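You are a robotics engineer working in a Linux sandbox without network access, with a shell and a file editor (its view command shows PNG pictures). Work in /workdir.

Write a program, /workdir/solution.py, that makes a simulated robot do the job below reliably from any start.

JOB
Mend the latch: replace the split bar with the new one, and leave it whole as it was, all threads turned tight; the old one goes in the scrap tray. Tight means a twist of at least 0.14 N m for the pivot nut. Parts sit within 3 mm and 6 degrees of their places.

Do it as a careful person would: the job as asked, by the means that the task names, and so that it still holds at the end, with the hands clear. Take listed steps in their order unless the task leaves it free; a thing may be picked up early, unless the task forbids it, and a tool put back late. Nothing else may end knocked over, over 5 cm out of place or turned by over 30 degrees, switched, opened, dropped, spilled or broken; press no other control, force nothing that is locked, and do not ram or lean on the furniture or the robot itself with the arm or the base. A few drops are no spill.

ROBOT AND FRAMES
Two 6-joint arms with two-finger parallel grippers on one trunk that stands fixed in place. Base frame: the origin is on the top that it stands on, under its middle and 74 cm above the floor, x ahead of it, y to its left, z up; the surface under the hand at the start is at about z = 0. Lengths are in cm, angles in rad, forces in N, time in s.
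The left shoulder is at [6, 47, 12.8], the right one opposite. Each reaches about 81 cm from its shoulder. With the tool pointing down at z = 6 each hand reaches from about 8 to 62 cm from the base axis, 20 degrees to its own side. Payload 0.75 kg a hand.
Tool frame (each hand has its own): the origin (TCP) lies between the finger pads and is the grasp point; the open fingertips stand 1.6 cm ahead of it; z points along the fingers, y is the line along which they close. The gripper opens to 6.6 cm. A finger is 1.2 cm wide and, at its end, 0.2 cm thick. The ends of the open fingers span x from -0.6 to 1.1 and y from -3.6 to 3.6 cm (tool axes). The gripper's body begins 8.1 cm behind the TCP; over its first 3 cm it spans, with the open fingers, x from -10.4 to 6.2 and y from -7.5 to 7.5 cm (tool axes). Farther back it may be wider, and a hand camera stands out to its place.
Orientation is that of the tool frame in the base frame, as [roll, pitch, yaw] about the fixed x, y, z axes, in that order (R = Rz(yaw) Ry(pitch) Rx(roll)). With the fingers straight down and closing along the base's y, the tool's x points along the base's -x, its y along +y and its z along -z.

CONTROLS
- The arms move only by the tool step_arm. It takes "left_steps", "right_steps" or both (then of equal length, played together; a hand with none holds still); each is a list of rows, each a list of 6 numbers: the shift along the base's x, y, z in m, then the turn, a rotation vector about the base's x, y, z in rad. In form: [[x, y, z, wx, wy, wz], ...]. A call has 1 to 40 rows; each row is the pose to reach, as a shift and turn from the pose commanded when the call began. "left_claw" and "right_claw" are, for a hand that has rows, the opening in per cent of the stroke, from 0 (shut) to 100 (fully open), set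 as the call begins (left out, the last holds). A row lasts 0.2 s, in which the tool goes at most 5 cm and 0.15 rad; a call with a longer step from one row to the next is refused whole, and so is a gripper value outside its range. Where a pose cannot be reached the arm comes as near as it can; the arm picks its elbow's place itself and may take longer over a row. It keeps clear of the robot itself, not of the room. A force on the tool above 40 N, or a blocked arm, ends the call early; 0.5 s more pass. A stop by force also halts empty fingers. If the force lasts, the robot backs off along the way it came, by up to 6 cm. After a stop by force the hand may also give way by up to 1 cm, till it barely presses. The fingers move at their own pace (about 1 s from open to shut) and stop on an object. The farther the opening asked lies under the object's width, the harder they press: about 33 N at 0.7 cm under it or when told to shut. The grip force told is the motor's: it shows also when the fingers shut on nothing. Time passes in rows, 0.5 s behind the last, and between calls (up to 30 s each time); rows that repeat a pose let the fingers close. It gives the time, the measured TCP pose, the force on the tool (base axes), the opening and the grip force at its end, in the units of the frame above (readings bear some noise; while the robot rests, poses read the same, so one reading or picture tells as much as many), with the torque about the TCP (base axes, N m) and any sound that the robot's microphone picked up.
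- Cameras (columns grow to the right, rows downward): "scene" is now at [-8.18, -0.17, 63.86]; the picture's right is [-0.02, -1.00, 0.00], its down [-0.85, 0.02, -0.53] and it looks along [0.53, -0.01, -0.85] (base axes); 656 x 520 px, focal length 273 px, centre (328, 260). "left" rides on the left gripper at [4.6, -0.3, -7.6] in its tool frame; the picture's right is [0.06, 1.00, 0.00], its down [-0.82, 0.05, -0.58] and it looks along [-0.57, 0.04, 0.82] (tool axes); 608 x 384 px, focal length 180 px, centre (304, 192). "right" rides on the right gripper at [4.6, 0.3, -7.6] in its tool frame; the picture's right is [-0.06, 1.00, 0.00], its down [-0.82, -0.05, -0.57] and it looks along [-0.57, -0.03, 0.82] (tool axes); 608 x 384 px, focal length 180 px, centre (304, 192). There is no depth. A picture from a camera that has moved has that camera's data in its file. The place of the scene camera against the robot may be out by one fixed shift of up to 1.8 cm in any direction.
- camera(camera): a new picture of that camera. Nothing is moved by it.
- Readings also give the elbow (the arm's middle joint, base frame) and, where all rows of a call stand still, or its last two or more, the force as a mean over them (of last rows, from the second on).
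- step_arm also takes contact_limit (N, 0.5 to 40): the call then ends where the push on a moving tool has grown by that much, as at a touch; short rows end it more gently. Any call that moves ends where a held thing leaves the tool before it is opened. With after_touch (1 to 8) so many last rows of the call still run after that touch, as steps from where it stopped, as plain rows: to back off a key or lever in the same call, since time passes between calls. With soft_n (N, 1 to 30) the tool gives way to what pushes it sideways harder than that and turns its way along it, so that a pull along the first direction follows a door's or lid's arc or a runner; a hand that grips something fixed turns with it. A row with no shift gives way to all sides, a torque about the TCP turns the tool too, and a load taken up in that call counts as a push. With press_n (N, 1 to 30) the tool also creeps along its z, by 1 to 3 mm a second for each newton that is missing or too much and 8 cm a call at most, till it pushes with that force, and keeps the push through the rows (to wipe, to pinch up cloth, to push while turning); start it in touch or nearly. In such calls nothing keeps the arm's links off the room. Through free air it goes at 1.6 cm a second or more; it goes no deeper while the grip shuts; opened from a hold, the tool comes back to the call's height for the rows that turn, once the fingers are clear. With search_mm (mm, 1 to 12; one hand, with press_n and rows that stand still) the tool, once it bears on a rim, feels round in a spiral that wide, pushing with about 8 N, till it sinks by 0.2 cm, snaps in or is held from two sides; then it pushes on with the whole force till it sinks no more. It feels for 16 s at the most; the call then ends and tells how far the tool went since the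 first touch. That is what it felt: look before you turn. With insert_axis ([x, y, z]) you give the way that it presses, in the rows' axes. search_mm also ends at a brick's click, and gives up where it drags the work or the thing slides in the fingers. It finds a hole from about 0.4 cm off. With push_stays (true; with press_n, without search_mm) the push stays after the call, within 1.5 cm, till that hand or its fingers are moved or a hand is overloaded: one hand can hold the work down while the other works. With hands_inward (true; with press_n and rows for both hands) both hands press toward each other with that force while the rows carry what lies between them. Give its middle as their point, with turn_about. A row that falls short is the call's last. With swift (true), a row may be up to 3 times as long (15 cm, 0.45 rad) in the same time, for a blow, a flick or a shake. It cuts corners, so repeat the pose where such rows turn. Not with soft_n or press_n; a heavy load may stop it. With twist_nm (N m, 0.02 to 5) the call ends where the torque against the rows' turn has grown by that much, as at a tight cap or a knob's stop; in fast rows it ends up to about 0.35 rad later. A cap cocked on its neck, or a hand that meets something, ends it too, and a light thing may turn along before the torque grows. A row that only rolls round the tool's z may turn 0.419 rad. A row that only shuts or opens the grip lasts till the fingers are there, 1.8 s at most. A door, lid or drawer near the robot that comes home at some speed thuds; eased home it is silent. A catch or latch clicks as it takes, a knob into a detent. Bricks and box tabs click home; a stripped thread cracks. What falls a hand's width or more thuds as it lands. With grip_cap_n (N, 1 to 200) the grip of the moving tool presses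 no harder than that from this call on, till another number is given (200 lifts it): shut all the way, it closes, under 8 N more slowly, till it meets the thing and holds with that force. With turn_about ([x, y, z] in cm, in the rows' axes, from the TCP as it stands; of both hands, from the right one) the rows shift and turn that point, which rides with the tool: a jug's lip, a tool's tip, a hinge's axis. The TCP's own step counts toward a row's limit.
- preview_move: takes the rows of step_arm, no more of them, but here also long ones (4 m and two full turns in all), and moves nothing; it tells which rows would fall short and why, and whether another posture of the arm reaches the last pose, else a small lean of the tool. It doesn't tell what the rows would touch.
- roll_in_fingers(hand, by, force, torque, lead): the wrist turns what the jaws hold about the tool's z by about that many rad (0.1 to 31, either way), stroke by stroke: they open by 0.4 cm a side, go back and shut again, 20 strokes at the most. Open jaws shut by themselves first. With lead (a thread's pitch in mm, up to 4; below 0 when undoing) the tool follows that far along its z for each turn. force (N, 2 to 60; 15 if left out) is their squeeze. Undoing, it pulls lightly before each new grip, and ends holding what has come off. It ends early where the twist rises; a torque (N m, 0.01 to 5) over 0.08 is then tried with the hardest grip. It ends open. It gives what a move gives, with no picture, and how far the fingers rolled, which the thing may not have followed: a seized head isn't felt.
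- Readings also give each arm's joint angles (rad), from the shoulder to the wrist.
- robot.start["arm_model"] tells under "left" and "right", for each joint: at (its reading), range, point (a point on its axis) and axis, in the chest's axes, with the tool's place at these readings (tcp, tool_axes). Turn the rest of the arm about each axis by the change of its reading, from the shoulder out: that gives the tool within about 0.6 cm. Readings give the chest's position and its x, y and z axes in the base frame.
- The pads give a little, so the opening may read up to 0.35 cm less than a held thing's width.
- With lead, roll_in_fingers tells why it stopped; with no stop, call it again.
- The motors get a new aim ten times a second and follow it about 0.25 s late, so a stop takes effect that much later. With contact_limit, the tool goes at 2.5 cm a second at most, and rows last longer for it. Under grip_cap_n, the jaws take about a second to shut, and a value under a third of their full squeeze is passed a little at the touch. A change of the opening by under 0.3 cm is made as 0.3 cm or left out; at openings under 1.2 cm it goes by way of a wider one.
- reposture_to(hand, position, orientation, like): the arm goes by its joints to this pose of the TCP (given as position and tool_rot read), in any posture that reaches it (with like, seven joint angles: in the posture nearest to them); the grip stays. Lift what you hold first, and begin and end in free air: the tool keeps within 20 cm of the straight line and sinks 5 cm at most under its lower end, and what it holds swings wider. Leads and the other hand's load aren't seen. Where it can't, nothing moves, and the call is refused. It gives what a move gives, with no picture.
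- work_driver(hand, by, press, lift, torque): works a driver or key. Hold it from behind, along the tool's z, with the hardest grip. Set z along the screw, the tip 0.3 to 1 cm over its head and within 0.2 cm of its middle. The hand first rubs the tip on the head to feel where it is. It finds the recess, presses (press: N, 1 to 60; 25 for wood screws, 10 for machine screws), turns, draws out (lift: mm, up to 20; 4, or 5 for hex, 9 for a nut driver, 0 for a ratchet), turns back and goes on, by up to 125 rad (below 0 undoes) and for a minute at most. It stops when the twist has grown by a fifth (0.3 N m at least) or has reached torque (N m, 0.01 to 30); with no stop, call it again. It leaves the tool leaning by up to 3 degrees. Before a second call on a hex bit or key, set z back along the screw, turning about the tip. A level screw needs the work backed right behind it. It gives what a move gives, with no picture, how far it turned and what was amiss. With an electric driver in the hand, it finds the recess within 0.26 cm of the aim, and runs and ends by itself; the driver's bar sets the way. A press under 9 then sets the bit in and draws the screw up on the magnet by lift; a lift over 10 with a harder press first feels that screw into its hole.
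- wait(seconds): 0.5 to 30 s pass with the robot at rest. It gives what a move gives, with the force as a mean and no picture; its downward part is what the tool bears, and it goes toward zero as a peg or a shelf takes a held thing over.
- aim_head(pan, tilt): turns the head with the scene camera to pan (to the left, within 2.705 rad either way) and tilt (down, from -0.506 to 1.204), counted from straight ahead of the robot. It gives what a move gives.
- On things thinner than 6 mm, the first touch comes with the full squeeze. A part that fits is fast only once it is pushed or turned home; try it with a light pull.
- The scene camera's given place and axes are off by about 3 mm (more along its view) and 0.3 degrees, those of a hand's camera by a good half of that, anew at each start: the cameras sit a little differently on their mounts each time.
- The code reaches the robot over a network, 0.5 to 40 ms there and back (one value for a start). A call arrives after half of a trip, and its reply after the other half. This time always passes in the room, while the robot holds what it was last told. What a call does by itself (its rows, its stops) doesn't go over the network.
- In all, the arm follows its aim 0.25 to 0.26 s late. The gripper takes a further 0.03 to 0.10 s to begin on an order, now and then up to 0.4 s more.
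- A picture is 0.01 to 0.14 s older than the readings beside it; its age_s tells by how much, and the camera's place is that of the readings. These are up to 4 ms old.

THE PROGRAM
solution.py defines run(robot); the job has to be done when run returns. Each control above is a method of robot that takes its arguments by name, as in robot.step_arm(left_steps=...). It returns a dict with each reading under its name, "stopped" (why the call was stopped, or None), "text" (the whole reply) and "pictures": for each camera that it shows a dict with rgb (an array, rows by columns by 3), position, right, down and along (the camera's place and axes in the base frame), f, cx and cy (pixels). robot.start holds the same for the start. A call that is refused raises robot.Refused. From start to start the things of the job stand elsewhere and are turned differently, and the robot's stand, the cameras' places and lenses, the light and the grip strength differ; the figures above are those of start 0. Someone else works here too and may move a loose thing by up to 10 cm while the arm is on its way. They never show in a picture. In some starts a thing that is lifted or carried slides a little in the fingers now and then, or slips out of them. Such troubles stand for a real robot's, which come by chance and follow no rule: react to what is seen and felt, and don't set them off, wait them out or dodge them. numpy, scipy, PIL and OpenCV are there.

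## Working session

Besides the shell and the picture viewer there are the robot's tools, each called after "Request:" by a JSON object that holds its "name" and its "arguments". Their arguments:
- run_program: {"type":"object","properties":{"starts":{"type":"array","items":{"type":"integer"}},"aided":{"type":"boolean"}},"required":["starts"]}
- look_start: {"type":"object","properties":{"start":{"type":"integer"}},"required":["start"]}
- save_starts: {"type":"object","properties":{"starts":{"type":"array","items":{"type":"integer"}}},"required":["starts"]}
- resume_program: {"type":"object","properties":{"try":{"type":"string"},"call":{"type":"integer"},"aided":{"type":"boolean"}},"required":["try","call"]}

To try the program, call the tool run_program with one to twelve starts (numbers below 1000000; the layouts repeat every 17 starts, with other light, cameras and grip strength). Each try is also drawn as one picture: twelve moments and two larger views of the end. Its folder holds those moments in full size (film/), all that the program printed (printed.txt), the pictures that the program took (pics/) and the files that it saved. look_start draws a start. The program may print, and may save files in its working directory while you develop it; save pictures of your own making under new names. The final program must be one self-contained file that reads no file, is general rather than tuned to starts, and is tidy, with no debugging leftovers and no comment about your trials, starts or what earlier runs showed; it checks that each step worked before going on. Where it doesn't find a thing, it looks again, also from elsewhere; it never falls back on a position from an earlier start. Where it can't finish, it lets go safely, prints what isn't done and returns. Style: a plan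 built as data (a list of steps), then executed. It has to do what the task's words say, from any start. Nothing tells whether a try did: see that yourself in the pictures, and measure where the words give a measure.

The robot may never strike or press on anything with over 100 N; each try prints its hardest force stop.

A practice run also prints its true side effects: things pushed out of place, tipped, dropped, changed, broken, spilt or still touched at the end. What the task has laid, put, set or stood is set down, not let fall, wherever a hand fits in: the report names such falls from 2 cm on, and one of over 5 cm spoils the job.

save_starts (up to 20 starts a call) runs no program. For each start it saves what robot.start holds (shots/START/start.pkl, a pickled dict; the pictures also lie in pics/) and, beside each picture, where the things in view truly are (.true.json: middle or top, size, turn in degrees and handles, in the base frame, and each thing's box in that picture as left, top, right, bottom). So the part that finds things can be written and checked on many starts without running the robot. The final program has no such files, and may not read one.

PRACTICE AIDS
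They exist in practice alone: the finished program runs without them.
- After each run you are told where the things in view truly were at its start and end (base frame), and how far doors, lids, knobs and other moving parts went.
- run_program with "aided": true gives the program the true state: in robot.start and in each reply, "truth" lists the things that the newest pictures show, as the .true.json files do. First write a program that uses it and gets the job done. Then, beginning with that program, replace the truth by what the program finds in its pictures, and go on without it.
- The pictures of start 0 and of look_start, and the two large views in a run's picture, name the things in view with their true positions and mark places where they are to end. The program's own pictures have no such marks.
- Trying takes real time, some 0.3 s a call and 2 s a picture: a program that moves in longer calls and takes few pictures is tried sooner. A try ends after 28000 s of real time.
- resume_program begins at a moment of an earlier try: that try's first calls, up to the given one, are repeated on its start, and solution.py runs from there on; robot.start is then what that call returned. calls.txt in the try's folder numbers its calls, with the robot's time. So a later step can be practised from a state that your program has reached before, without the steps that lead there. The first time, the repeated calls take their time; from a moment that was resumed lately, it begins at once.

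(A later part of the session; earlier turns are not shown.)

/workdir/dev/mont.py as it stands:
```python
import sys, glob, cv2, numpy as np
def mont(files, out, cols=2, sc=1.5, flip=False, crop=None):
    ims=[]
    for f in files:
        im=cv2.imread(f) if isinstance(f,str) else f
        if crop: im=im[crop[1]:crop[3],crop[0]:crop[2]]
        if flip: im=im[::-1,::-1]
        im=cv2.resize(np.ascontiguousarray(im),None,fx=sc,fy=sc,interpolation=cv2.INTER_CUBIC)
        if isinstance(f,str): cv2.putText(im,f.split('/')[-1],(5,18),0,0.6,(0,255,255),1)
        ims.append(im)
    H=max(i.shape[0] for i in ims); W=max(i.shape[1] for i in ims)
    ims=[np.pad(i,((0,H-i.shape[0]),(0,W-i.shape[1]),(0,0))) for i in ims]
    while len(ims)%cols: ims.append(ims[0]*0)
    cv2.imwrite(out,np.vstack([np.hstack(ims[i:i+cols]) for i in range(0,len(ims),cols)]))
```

View /workdir/v/a.png

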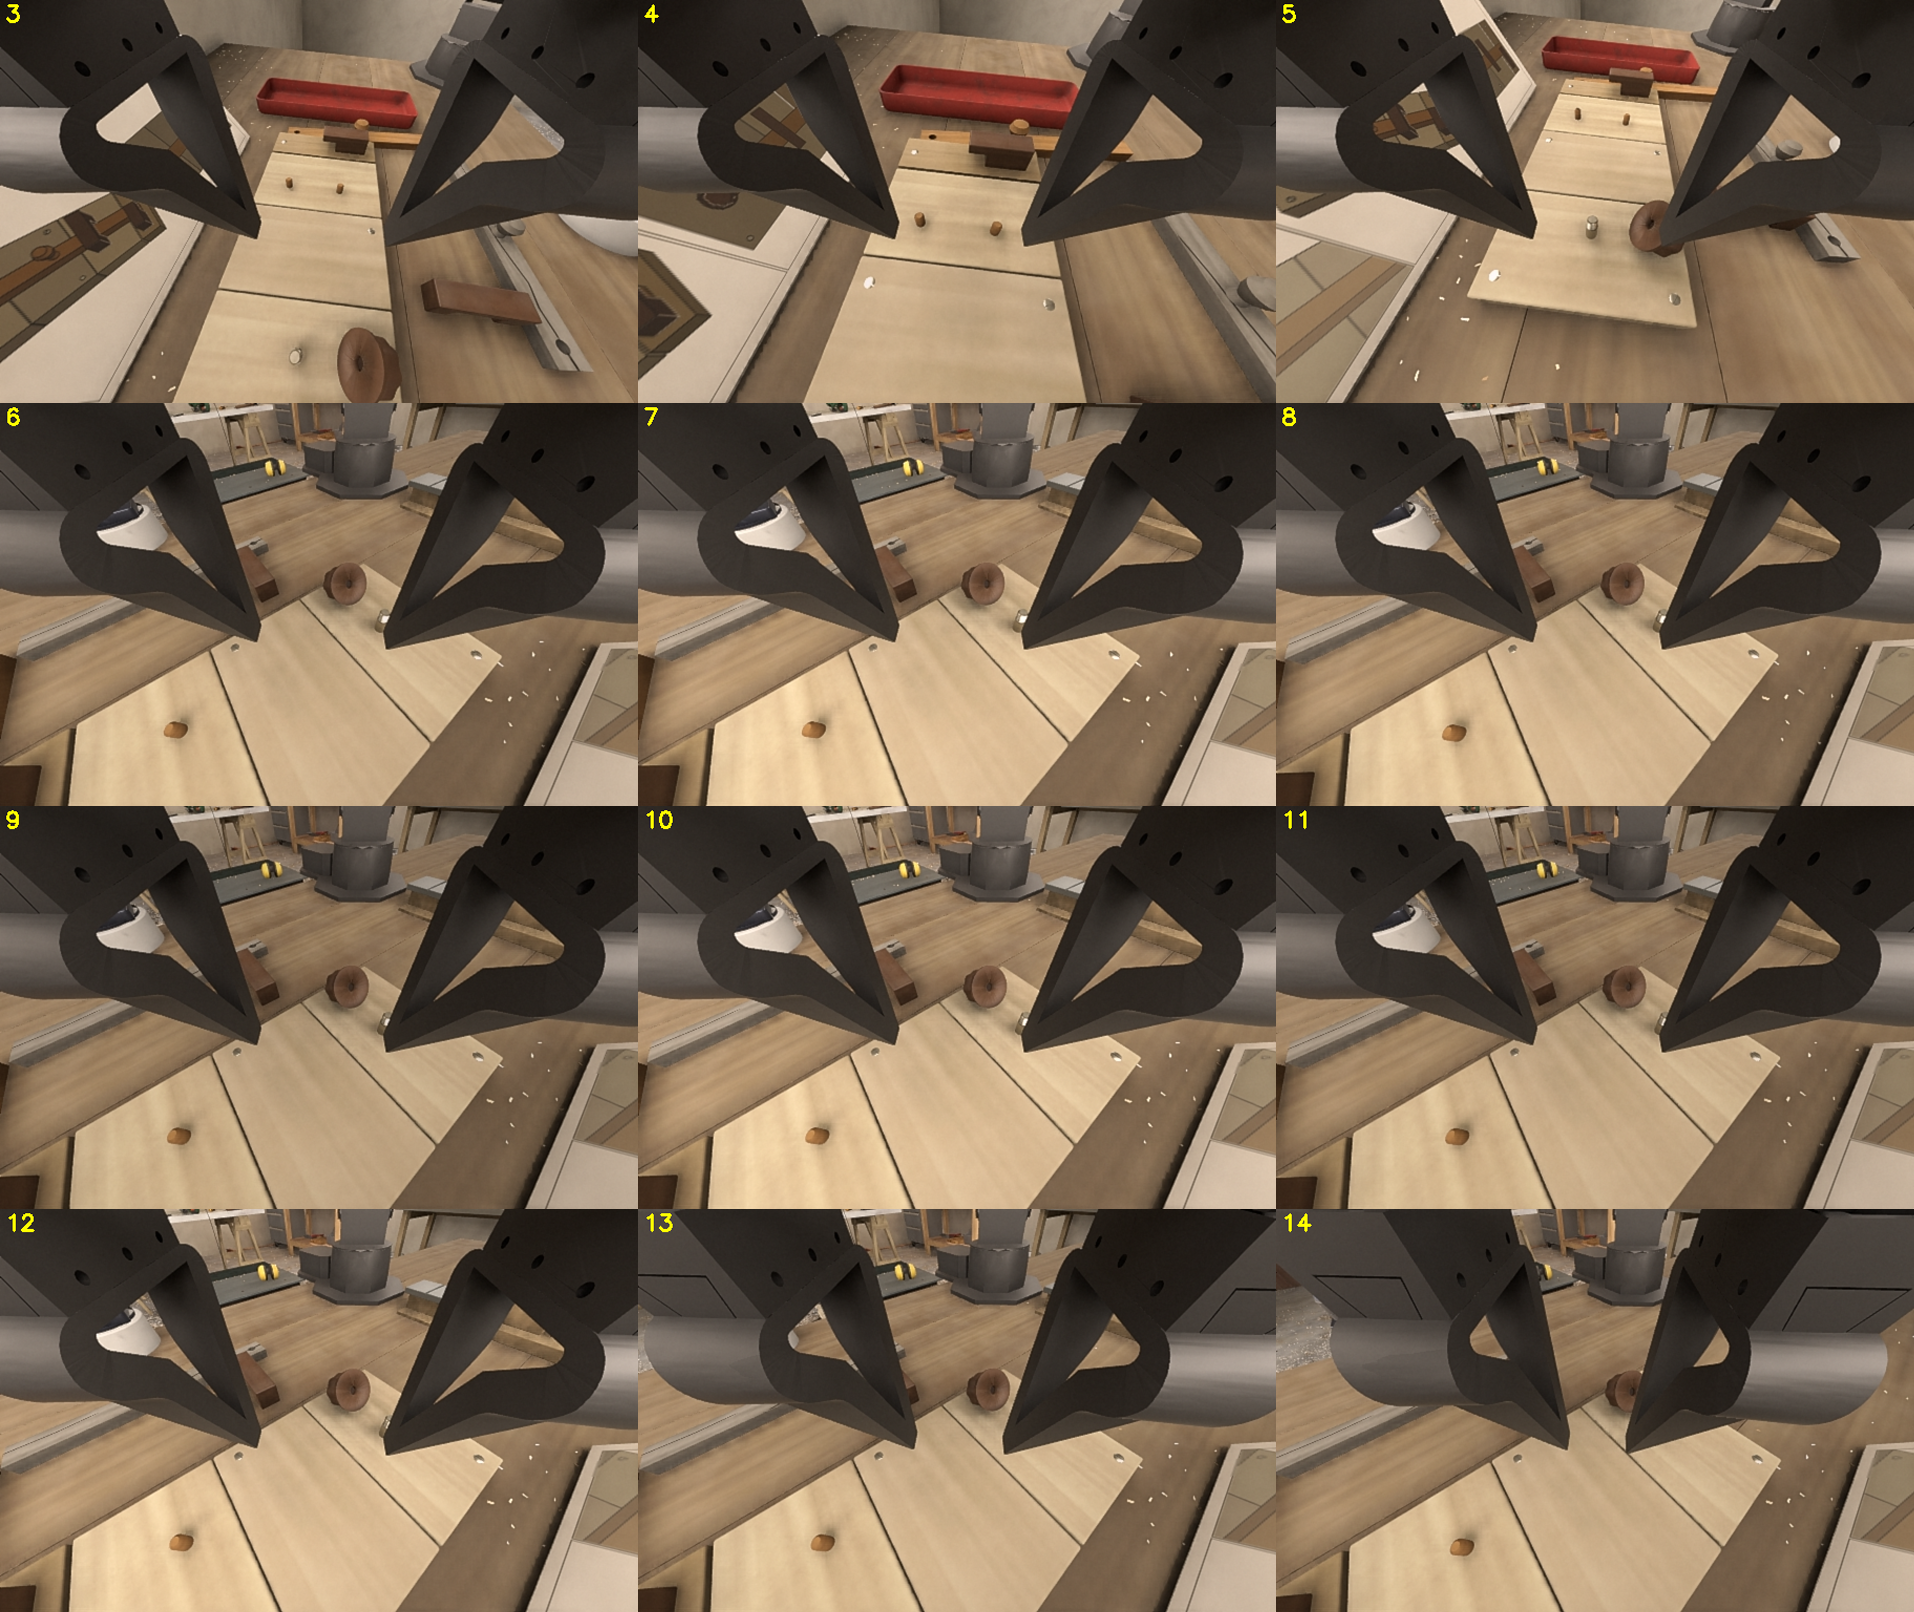

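View /workdir/v/b.png

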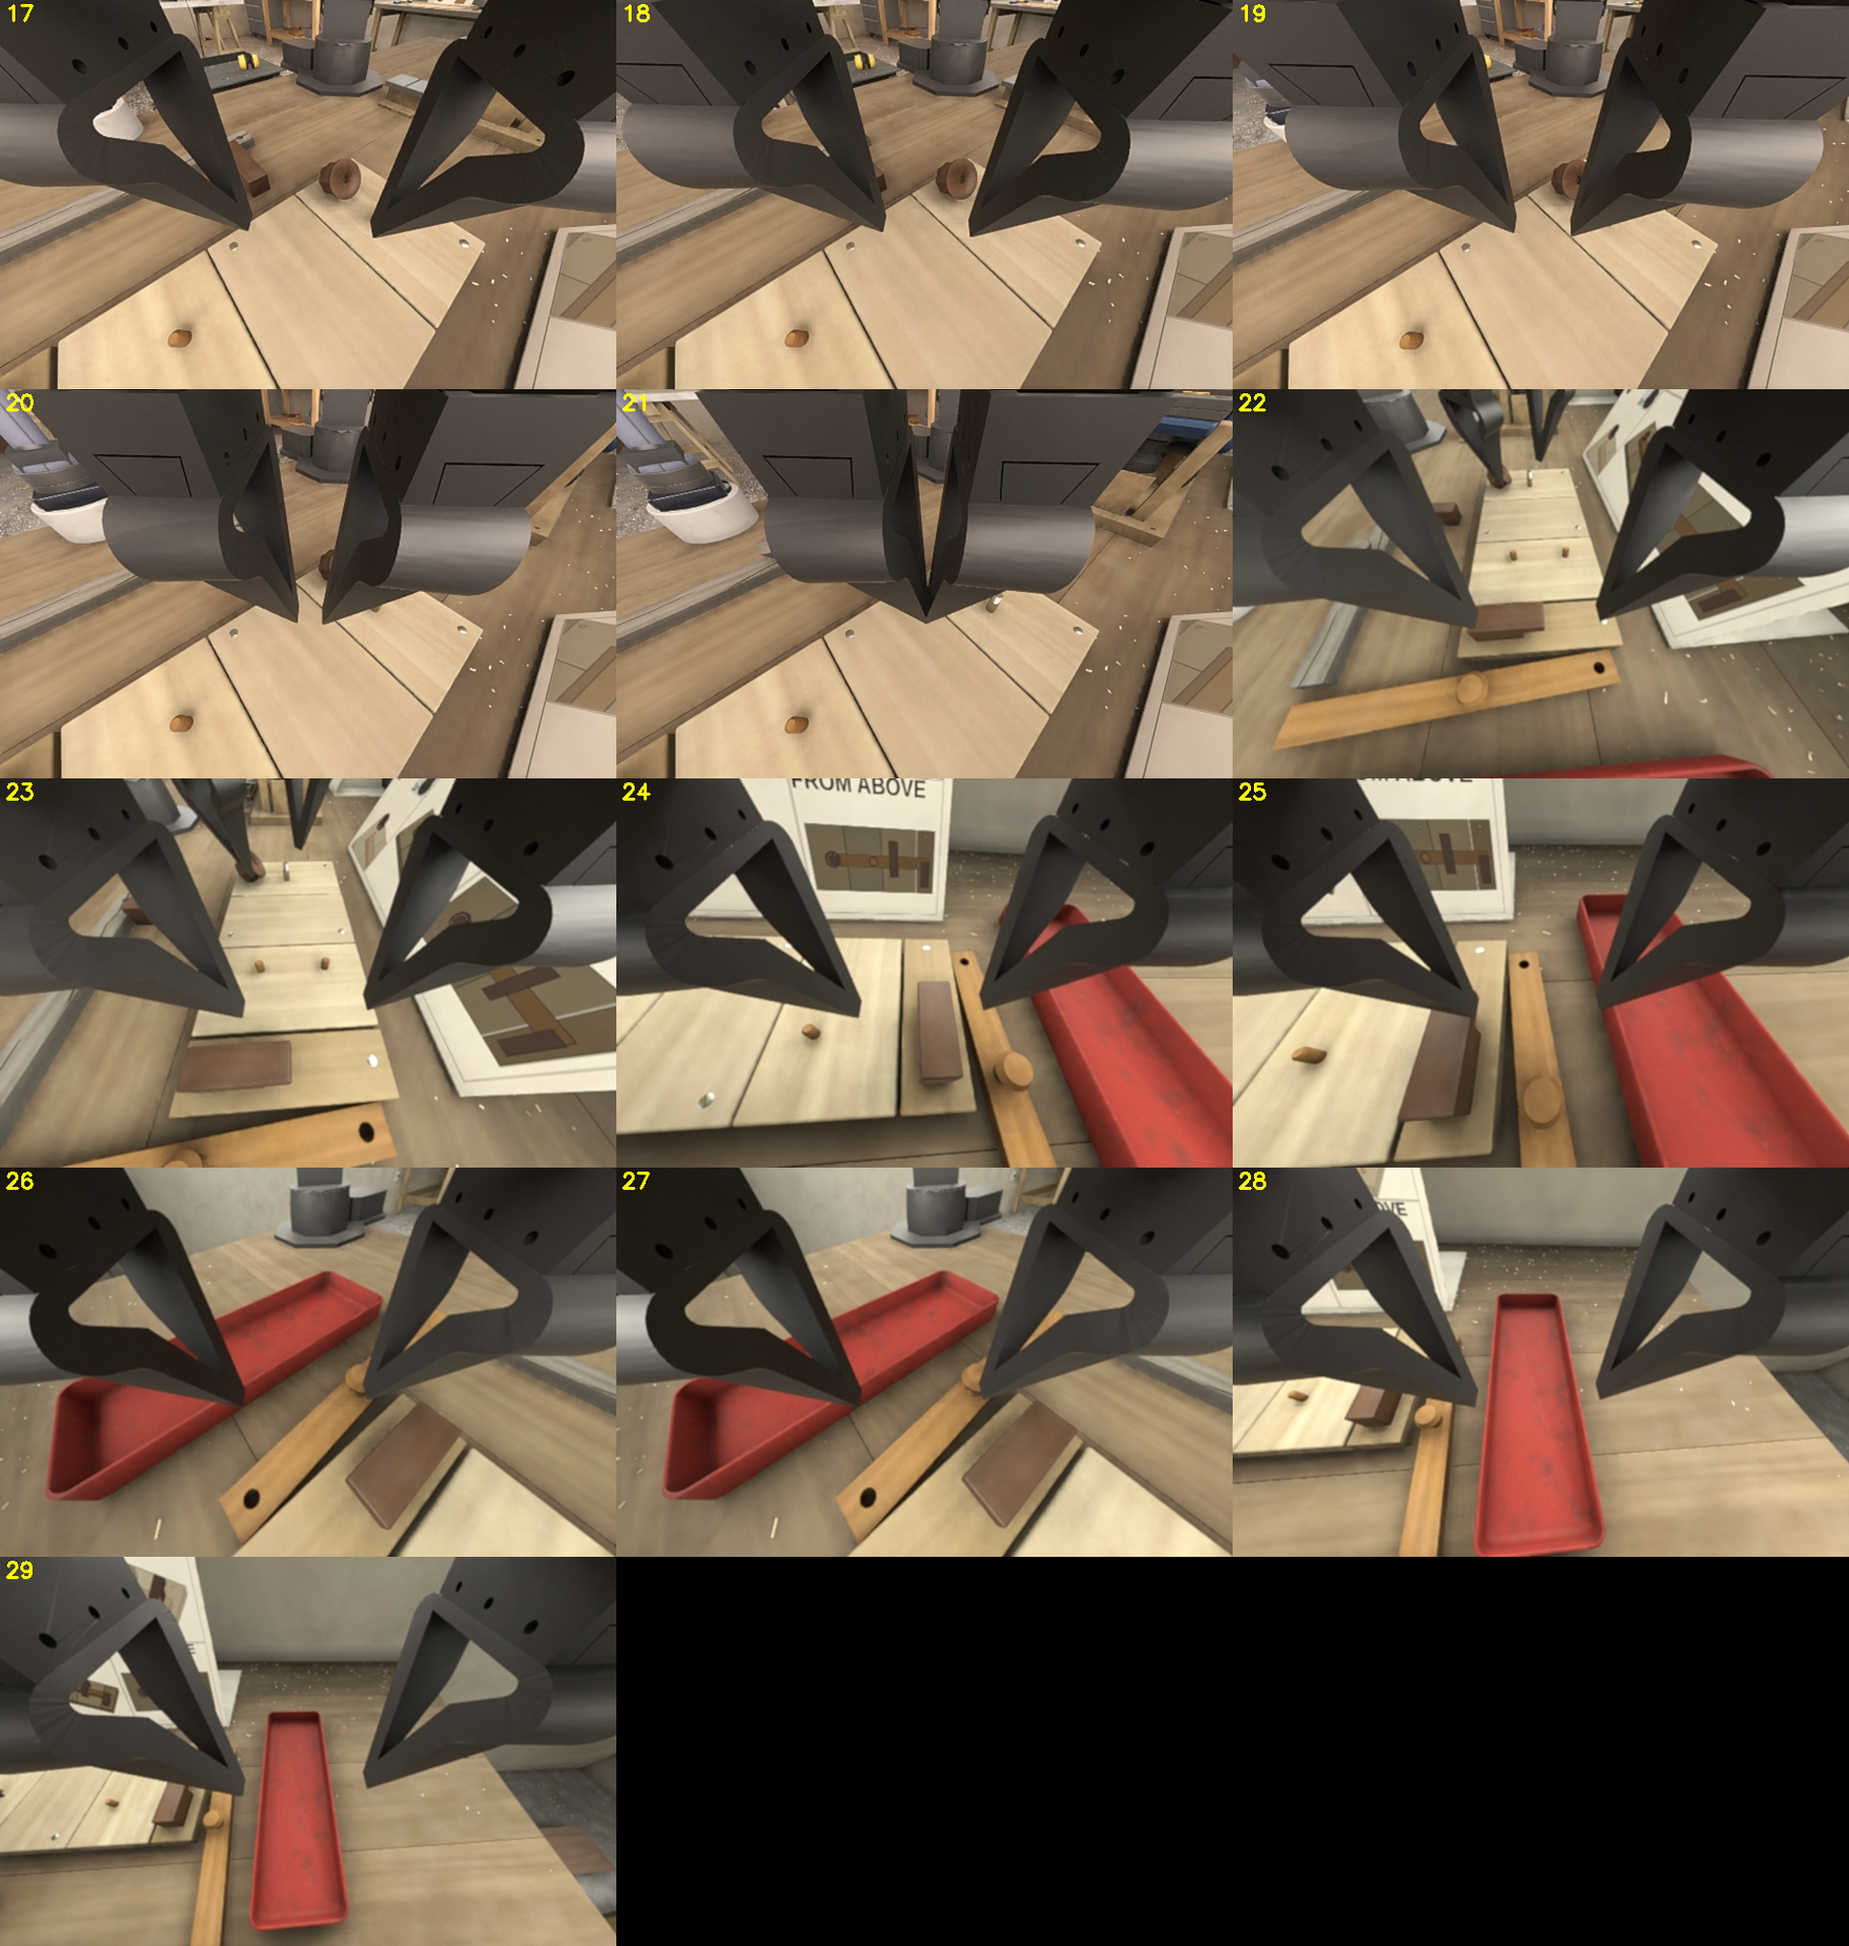

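```bash
cd /workdir; python3 -c "
import sys; sys.path.insert(0,'dev')
from mont import *
import pickle
f=sorted(glob.glob('runs/007_start0/shot*.pkl'))
for i in (5,6,7,12): 
    d=pickle.load(open(f[i],'rb')); print(i,d['left_position'],d['left_joint angles'],[ (k,d[k]) for k in d if 'allow' in k])
ims=[]
for i in (18,20):
    d=pickle.load(open(f[i],'rb')); print(d['left_width'])
    im=cv2.resize((255*(d['pictures']['left']['rgb'][...,::-1]/255.)**0.6).astype('u1'),None,fx=3,fy=3,interpolation=cv2.INTER_CUBIC)[330:]
    for x in range(0,608,20):
        cv2.line(im,(3*x,0),(3*x,2000),(0,255,255) if x%100==0 else (0,140,140),1); cv2.putText(im,str(x),(3*x+2,12),0,0.45,(0,0,255),1)
    for y in range(120,384,20):
        cv2.line(im,(0,3*y-330),(2000,3*y-330),(0,255,255) if y%100==0 else (0,140,140),1); cv2.putText(im,str(y),(2,3*y-332),0,0.45,(0,0,255),1)
    ims.append(im)
mont(ims,'v/a.png',1,1)"
```

```text
5 [37.47, 19.54, 8.55] [0.716, 0.288, 0.0, 1.67, 0.003, 1.196, -0.86] [("left joints allow a turn about the tool's z of", [2.094, -3.84])]
6 [37.86, 11.45, 9.35] [0.831, 0.497, 0.0, 1.311, 0.023, 1.382, -3.06] [("left joints allow a turn about the tool's z of", [0.0, -6.109])]
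7 [37.86, 11.44, 9.35] [0.831, 0.497, 0.0, 1.311, 0.023, 1.382, -3.06] [("left joints allow a turn about the tool's z of", [0.0, -6.109])]
12 [37.36, 10.92, 9.39] [0.855, 0.497, 0.0, 1.307, 0.0, 1.384, -3.06] [("left joints allow a turn about the tool's z of", [0.0, -6.109])]
4.6
1.3
```

View /workdir/v/a.png

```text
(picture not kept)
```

```bash
cd /workdir; ls dev runs; cat > dev/t2.py <<'EOF'
import pickle, glob, numpy as np
from scipy.spatial.transform import Rotation as Rot
from scipy.optimize import least_squares
f=sorted(glob.glob('runs/007_start0/shot*.pkl'))
def campose(d,h):
    p=d['pictures'][h]; Rt=Rot.from_euler('xyz',d[h+'_tool_rot']).as_matrix(); pt=np.array(d[h+'_position'])
    R=np.stack([p['right'],p['down'],p['along']],1)
    return Rt.T@R, Rt.T@(p['position']-pt)
for h in ('left','right'):
    Rs=[];ps=[]
    for x in glob.glob('runs/00[3-7]*/shot*_%s.pkl'%h):
        d=pickle.load(open(x,'rb')); R,p=campose(d,h); Rs.append(R); ps.append(p)
    print(h,np.mean(ps,0).round(3),np.std(ps,0).round(3)); print(np.mean(Rs,0).round(4), np.std(Rs,0).max())
    if h=='left': Rc,pc=np.mean(Rs,0),np.mean(ps,0)
for s in (1,2,3):
    d=pickle.load(open(f'shots/{s}/start.pkl','rb'))
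    for h in ('left','right'):
        R,p=campose(d,h); print(s,h,p.round(2),R[:,2].round(3),R[:,0].round(3))
def proj(P):
    q=(P-pc)@Rc; return np.array([304+179.9*q[0]/q[2],192+179.9*q[1]/q[2]])
pts={'tipA':[(259,150),(345,155),(289.5,152),(314.5,153.5)],
     'tipB':[(260,167),(342,172),(290,169),(313.3,170.5)],
     'base':[(205,328),(388,335),(253,331),(339,333)],
     'notch':[(185,347),(402,351),(245,344),(345,348)],
     'low':[(170,384),(415,384),(239,384),(351,384)],
     'wing':[(130,183),(470,200),(195,185),(407,195)],
     'top':[(60,176),(530,199),(143,181),(455,194)],
     'out':[None,(602,262),(84,250),(507,257)]}
for k,v in pts.items():
    def res(x):
        r=[]
        for uv,(sg,w) in zip(v,[(-1,4.6),(1,4.6),(-1,1.3),(1,1.3)]):
            if uv: r+=list(proj(np.array([x[0],sg*(x[1]+w/2),x[2]]))-uv)
        return r
    o=least_squares(res,[0,0,-2]); print(k,o.x.round(2),np.round(o.fun,1))
EOF
python3 dev/t2.py
```

```text
dev:
e1.py
e2.py
e3.py
e4.py
e5.py
e6.py
lib0.py
mont.py
t1.py

runs:
002_start0
003_start0
004_start0
005_start0
006_start0
007_start0
left [ 4.636 -0.284 -7.604] [0.052 0.06  0.015]
[[ 0.0596 -0.8167 -0.5739]
 [ 0.9982  0.0487  0.0343]
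 [-0.     -0.575   0.8182]] 0.0007622987408009296
right [ 4.65   0.261 -7.557] [0.055 0.041 0.027]
[[-6.000e-02 -8.164e-01 -5.743e-01]
 [ 9.982e-01 -4.890e-02 -3.490e-02]
 [ 4.000e-04 -5.754e-01  8.179e-01]] 0.0008202231259415209
1 left [ 4.7  -0.4  -7.58] [-0.572  0.034  0.82 ] [0.061 0.998 0.001]
1 right [ 4.66  0.22 -7.55] [-0.572 -0.034  0.819] [-0.059  0.998  0.   ]
2 left [ 4.72 -0.24 -7.6 ] [-0.573  0.034  0.819] [ 0.059  0.998 -0.   ]
2 right [ 4.71  0.34 -7.55] [-0.573 -0.037  0.819] [-0.062  0.998  0.002]
3 left [ 4.61 -0.23 -7.61] [-0.574  0.033  0.818] [0.059 0.998 0.001]
3 right [ 4.59  0.37 -7.57] [-0.573 -0.036  0.819] [-0.06   0.998  0.001]
tipA [0.56 0.12 2.11] [3.2 0.4 1.5 0.1 1.8 0.  3.6 0. ]
tipB [-0.4   0.09  1.86] [ 3.1  0.6  1.7 -0.1  1.3  0.1  2.8 -0.1]
base [-2.98  0.88 -5.27] [ 1.7  1.8  0.5 -1.2  2.1 -0.1  3.5 -0.2]
notch [-2.2   0.88 -5.89] [ 5.4 -1.4  2.8 -1.3  2.8  2.7  5.9  0.7]
low [-2.1   0.84 -6.66] [ 5.4 -1.3  3.   1.7  2.4 -0.5  5.3  0.9]
wing [ 1.88  2.26 -3.62] [ 4.2 -0.4  1.8 -0.9  3.6  0.8  6.8  1.3]
top [ 2.43  2.86 -4.3 ] [ 7.2  0.1  3.8  0.3  4.6 -0.9  9.6  1.8]
out [ 1.93  3.12 -5.63] [-2.3  2.   5.4 -4.9  8.2  3.9]
```

```bash
cd /workdir; cat > dev/t3.py <<'EOF'
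import pickle, glob, numpy as np, cv2
def col(f,pts,flip=True,sc=1.0):
    d=pickle.load(open(f,'rb')); im=list(d['pictures'].values())[0]['rgb']
    if flip: im=im[::-1,::-1]
    out={}
    for k,(x,y) in pts.items():
        x=int(x/sc);y=int(y/sc)
        c=im[y-1:y+2,x-1:x+2].reshape(-1,3).mean(0)+4
        out[k]=np.array([np.log(c.mean()),np.log(c[0]/c[1]),np.log(c[1]/c[2])])
    for k in out: print('  %-10s'%k,(out[k]-out['table']).round(2), out[k].round(2))
f=sorted(glob.glob('runs/002_start0/shot*.pkl'))
print('a'); col(f[3],dict(table=(150,580),board=(300,480),board2=(500,520),jamb=(690,580),staple=(497,400),nut=(160,325),nutside=(200,350),keepside=(672,480),old=(300,380),oldside=(560,414),new=(770,490),knob=(845,550),tray=(900,450),finger=(300,280),leaf=(400,200)),sc=1.6)
print('b'); col(f[7],dict(table=(750,450),table2=(240,560),board=(380,500),staple=(485,315),stapleside=(440,340),old=(490,520),knob=(490,410),new=(470,218),tray=(520,165),finger=(300,280)),sc=1.6)
f=sorted(glob.glob('runs/007_start0/shot*.pkl'))
print('c'); col(f[24],dict(table=(100,375),table2=(380,360),board=(200,300),jamb=(310,330),keeper=(328,260),new=(420,360),knob=(403,297),tray=(520,300),finger=(150,200),pin=(197,258)),sc=1.03)
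f=sorted(glob.glob('runs/002_start0/shot*.pkl'))
print('scene'); col(f[0],dict(table=(300,300),table2=(300,213),board=(290,250),side=(290,262),keeper=(348,238),staple=(317,230),new=(374,285),tray=(405,245),old=(280,235)),flip=False)
EOF
python3 dev/t3.py; python3 -c "
import sys; sys.path.insert(0,'dev')
from mont import *
import pickle
def g(r,i,c): 
    f=sorted(glob.glob('runs/%s_start0/shot*.pkl'%r)); im=list(pickle.load(open(f[i],'rb'))['pictures'].values())[0]['rgb'][::-1,::-1,::-1]
    return (255*(im[c[1]:c[1]+100,c[0]:c[0]+120]/255.)**0.7).astype('u1')
mont([g('003',1,(255,165)),g('002',3,(55,170)),g('006',4,(220,70)),g('007',5,(250,170)),g('007',4,(255,165)),g('006',1,(245,125)),g('006',6,(255,90)),g('007',4,(305,100)),g('005',15,(255,280))],'v/a.png',3,5)"
```

```text
a
  table      [0. 0. 0.] [4.62 0.22 0.28]
  board      [ 0.51 -0.07 -0.05] [5.13 0.15 0.23]
  board2     [ 0.44 -0.07 -0.03] [5.07 0.15 0.25]
  jamb       [ 0.14 -0.01  0.05] [4.76 0.2  0.32]
  staple     [-0.08  0.07 -0.05] [4.55 0.29 0.23]
  nut        [-0.01  0.07 -0.04] [4.61 0.29 0.24]
  nutside    [-1.08  0.15  0.11] [3.55 0.37 0.39]
  keepside   [-1.    0.13  0.09] [3.63 0.34 0.36]
  old        [ 0.33 -0.11 -0.15] [4.95 0.1  0.13]
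  oldside    [-1.13 -0.01 -0.04] [3.5  0.21 0.24]
  new        [0.18 0.12 0.21] [4.81 0.34 0.49]
  knob       [0.27 0.12 0.21] [4.89 0.34 0.49]
  tray       [-0.41  0.65 -0.08] [4.22 0.87 0.2 ]
  finger     [-0.79 -0.11 -0.16] [3.83 0.1  0.12]
  leaf       [ 0.65 -0.11 -0.15] [5.27 0.1  0.13]
b
  table      [0. 0. 0.] [4.79 0.22 0.29]
  table2     [-0.14 -0.03 -0.04] [4.65 0.2  0.25]
  board      [ 0.35 -0.07 -0.06] [5.14 0.15 0.22]
  staple     [-0.26  0.08 -0.04] [4.53 0.3  0.25]
  stapleside [-1.08  0.12  0.06] [3.71 0.34 0.35]
  old        [ 0.14 -0.12 -0.15] [4.93 0.1  0.14]
  knob       [-0.07 -0.11 -0.14] [4.73 0.11 0.15]
  new        [0.15 0.08 0.17] [4.94 0.31 0.45]
  tray       [-0.21  0.66 -0.11] [4.58 0.89 0.18]
  finger     [-1.21 -0.07 -0.13] [3.58 0.15 0.16]
c
  table      [0. 0. 0.] [4.16 0.15 0.27]
  table2     [-0.1  -0.01 -0.02] [4.07 0.14 0.25]
  board      [ 1.17 -0.06 -0.05] [5.33 0.08 0.22]
  jamb       [0.63 0.01 0.05] [4.8  0.16 0.32]
  keeper     [ 0.52  0.09 -0.04] [4.69 0.23 0.23]
  new        [0.81 0.13 0.23] [4.97 0.28 0.51]
  knob       [0.76 0.13 0.19] [4.92 0.28 0.46]
  tray       [ 0.65  0.63 -0.12] [4.81 0.77 0.16]
  finger     [-0.18 -0.08 -0.17] [3.98 0.06 0.1 ]
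  pin        [0.4  0.17 0.28] [4.56 0.31 0.55]
scene
  table      [0. 0. 0.] [4.82 0.16 0.27]
  table2     [-0.47 -0.01  0.01] [4.35 0.15 0.28]
  board      [ 0.2  -0.05 -0.06] [5.02 0.11 0.22]
  side       [-1.02 -0.02  0.02] [3.81 0.14 0.3 ]
  keeper     [-0.16  0.03 -0.09] [4.66 0.19 0.18]
  staple     [-0.21  0.01 -0.09] [4.62 0.17 0.18]
  new        [0.07 0.1  0.13] [4.89 0.26 0.4 ]
  tray       [-0.34  0.56 -0.13] [4.48 0.71 0.14]
  old        [ 0.02 -0.09 -0.14] [4.84 0.06 0.13]
```

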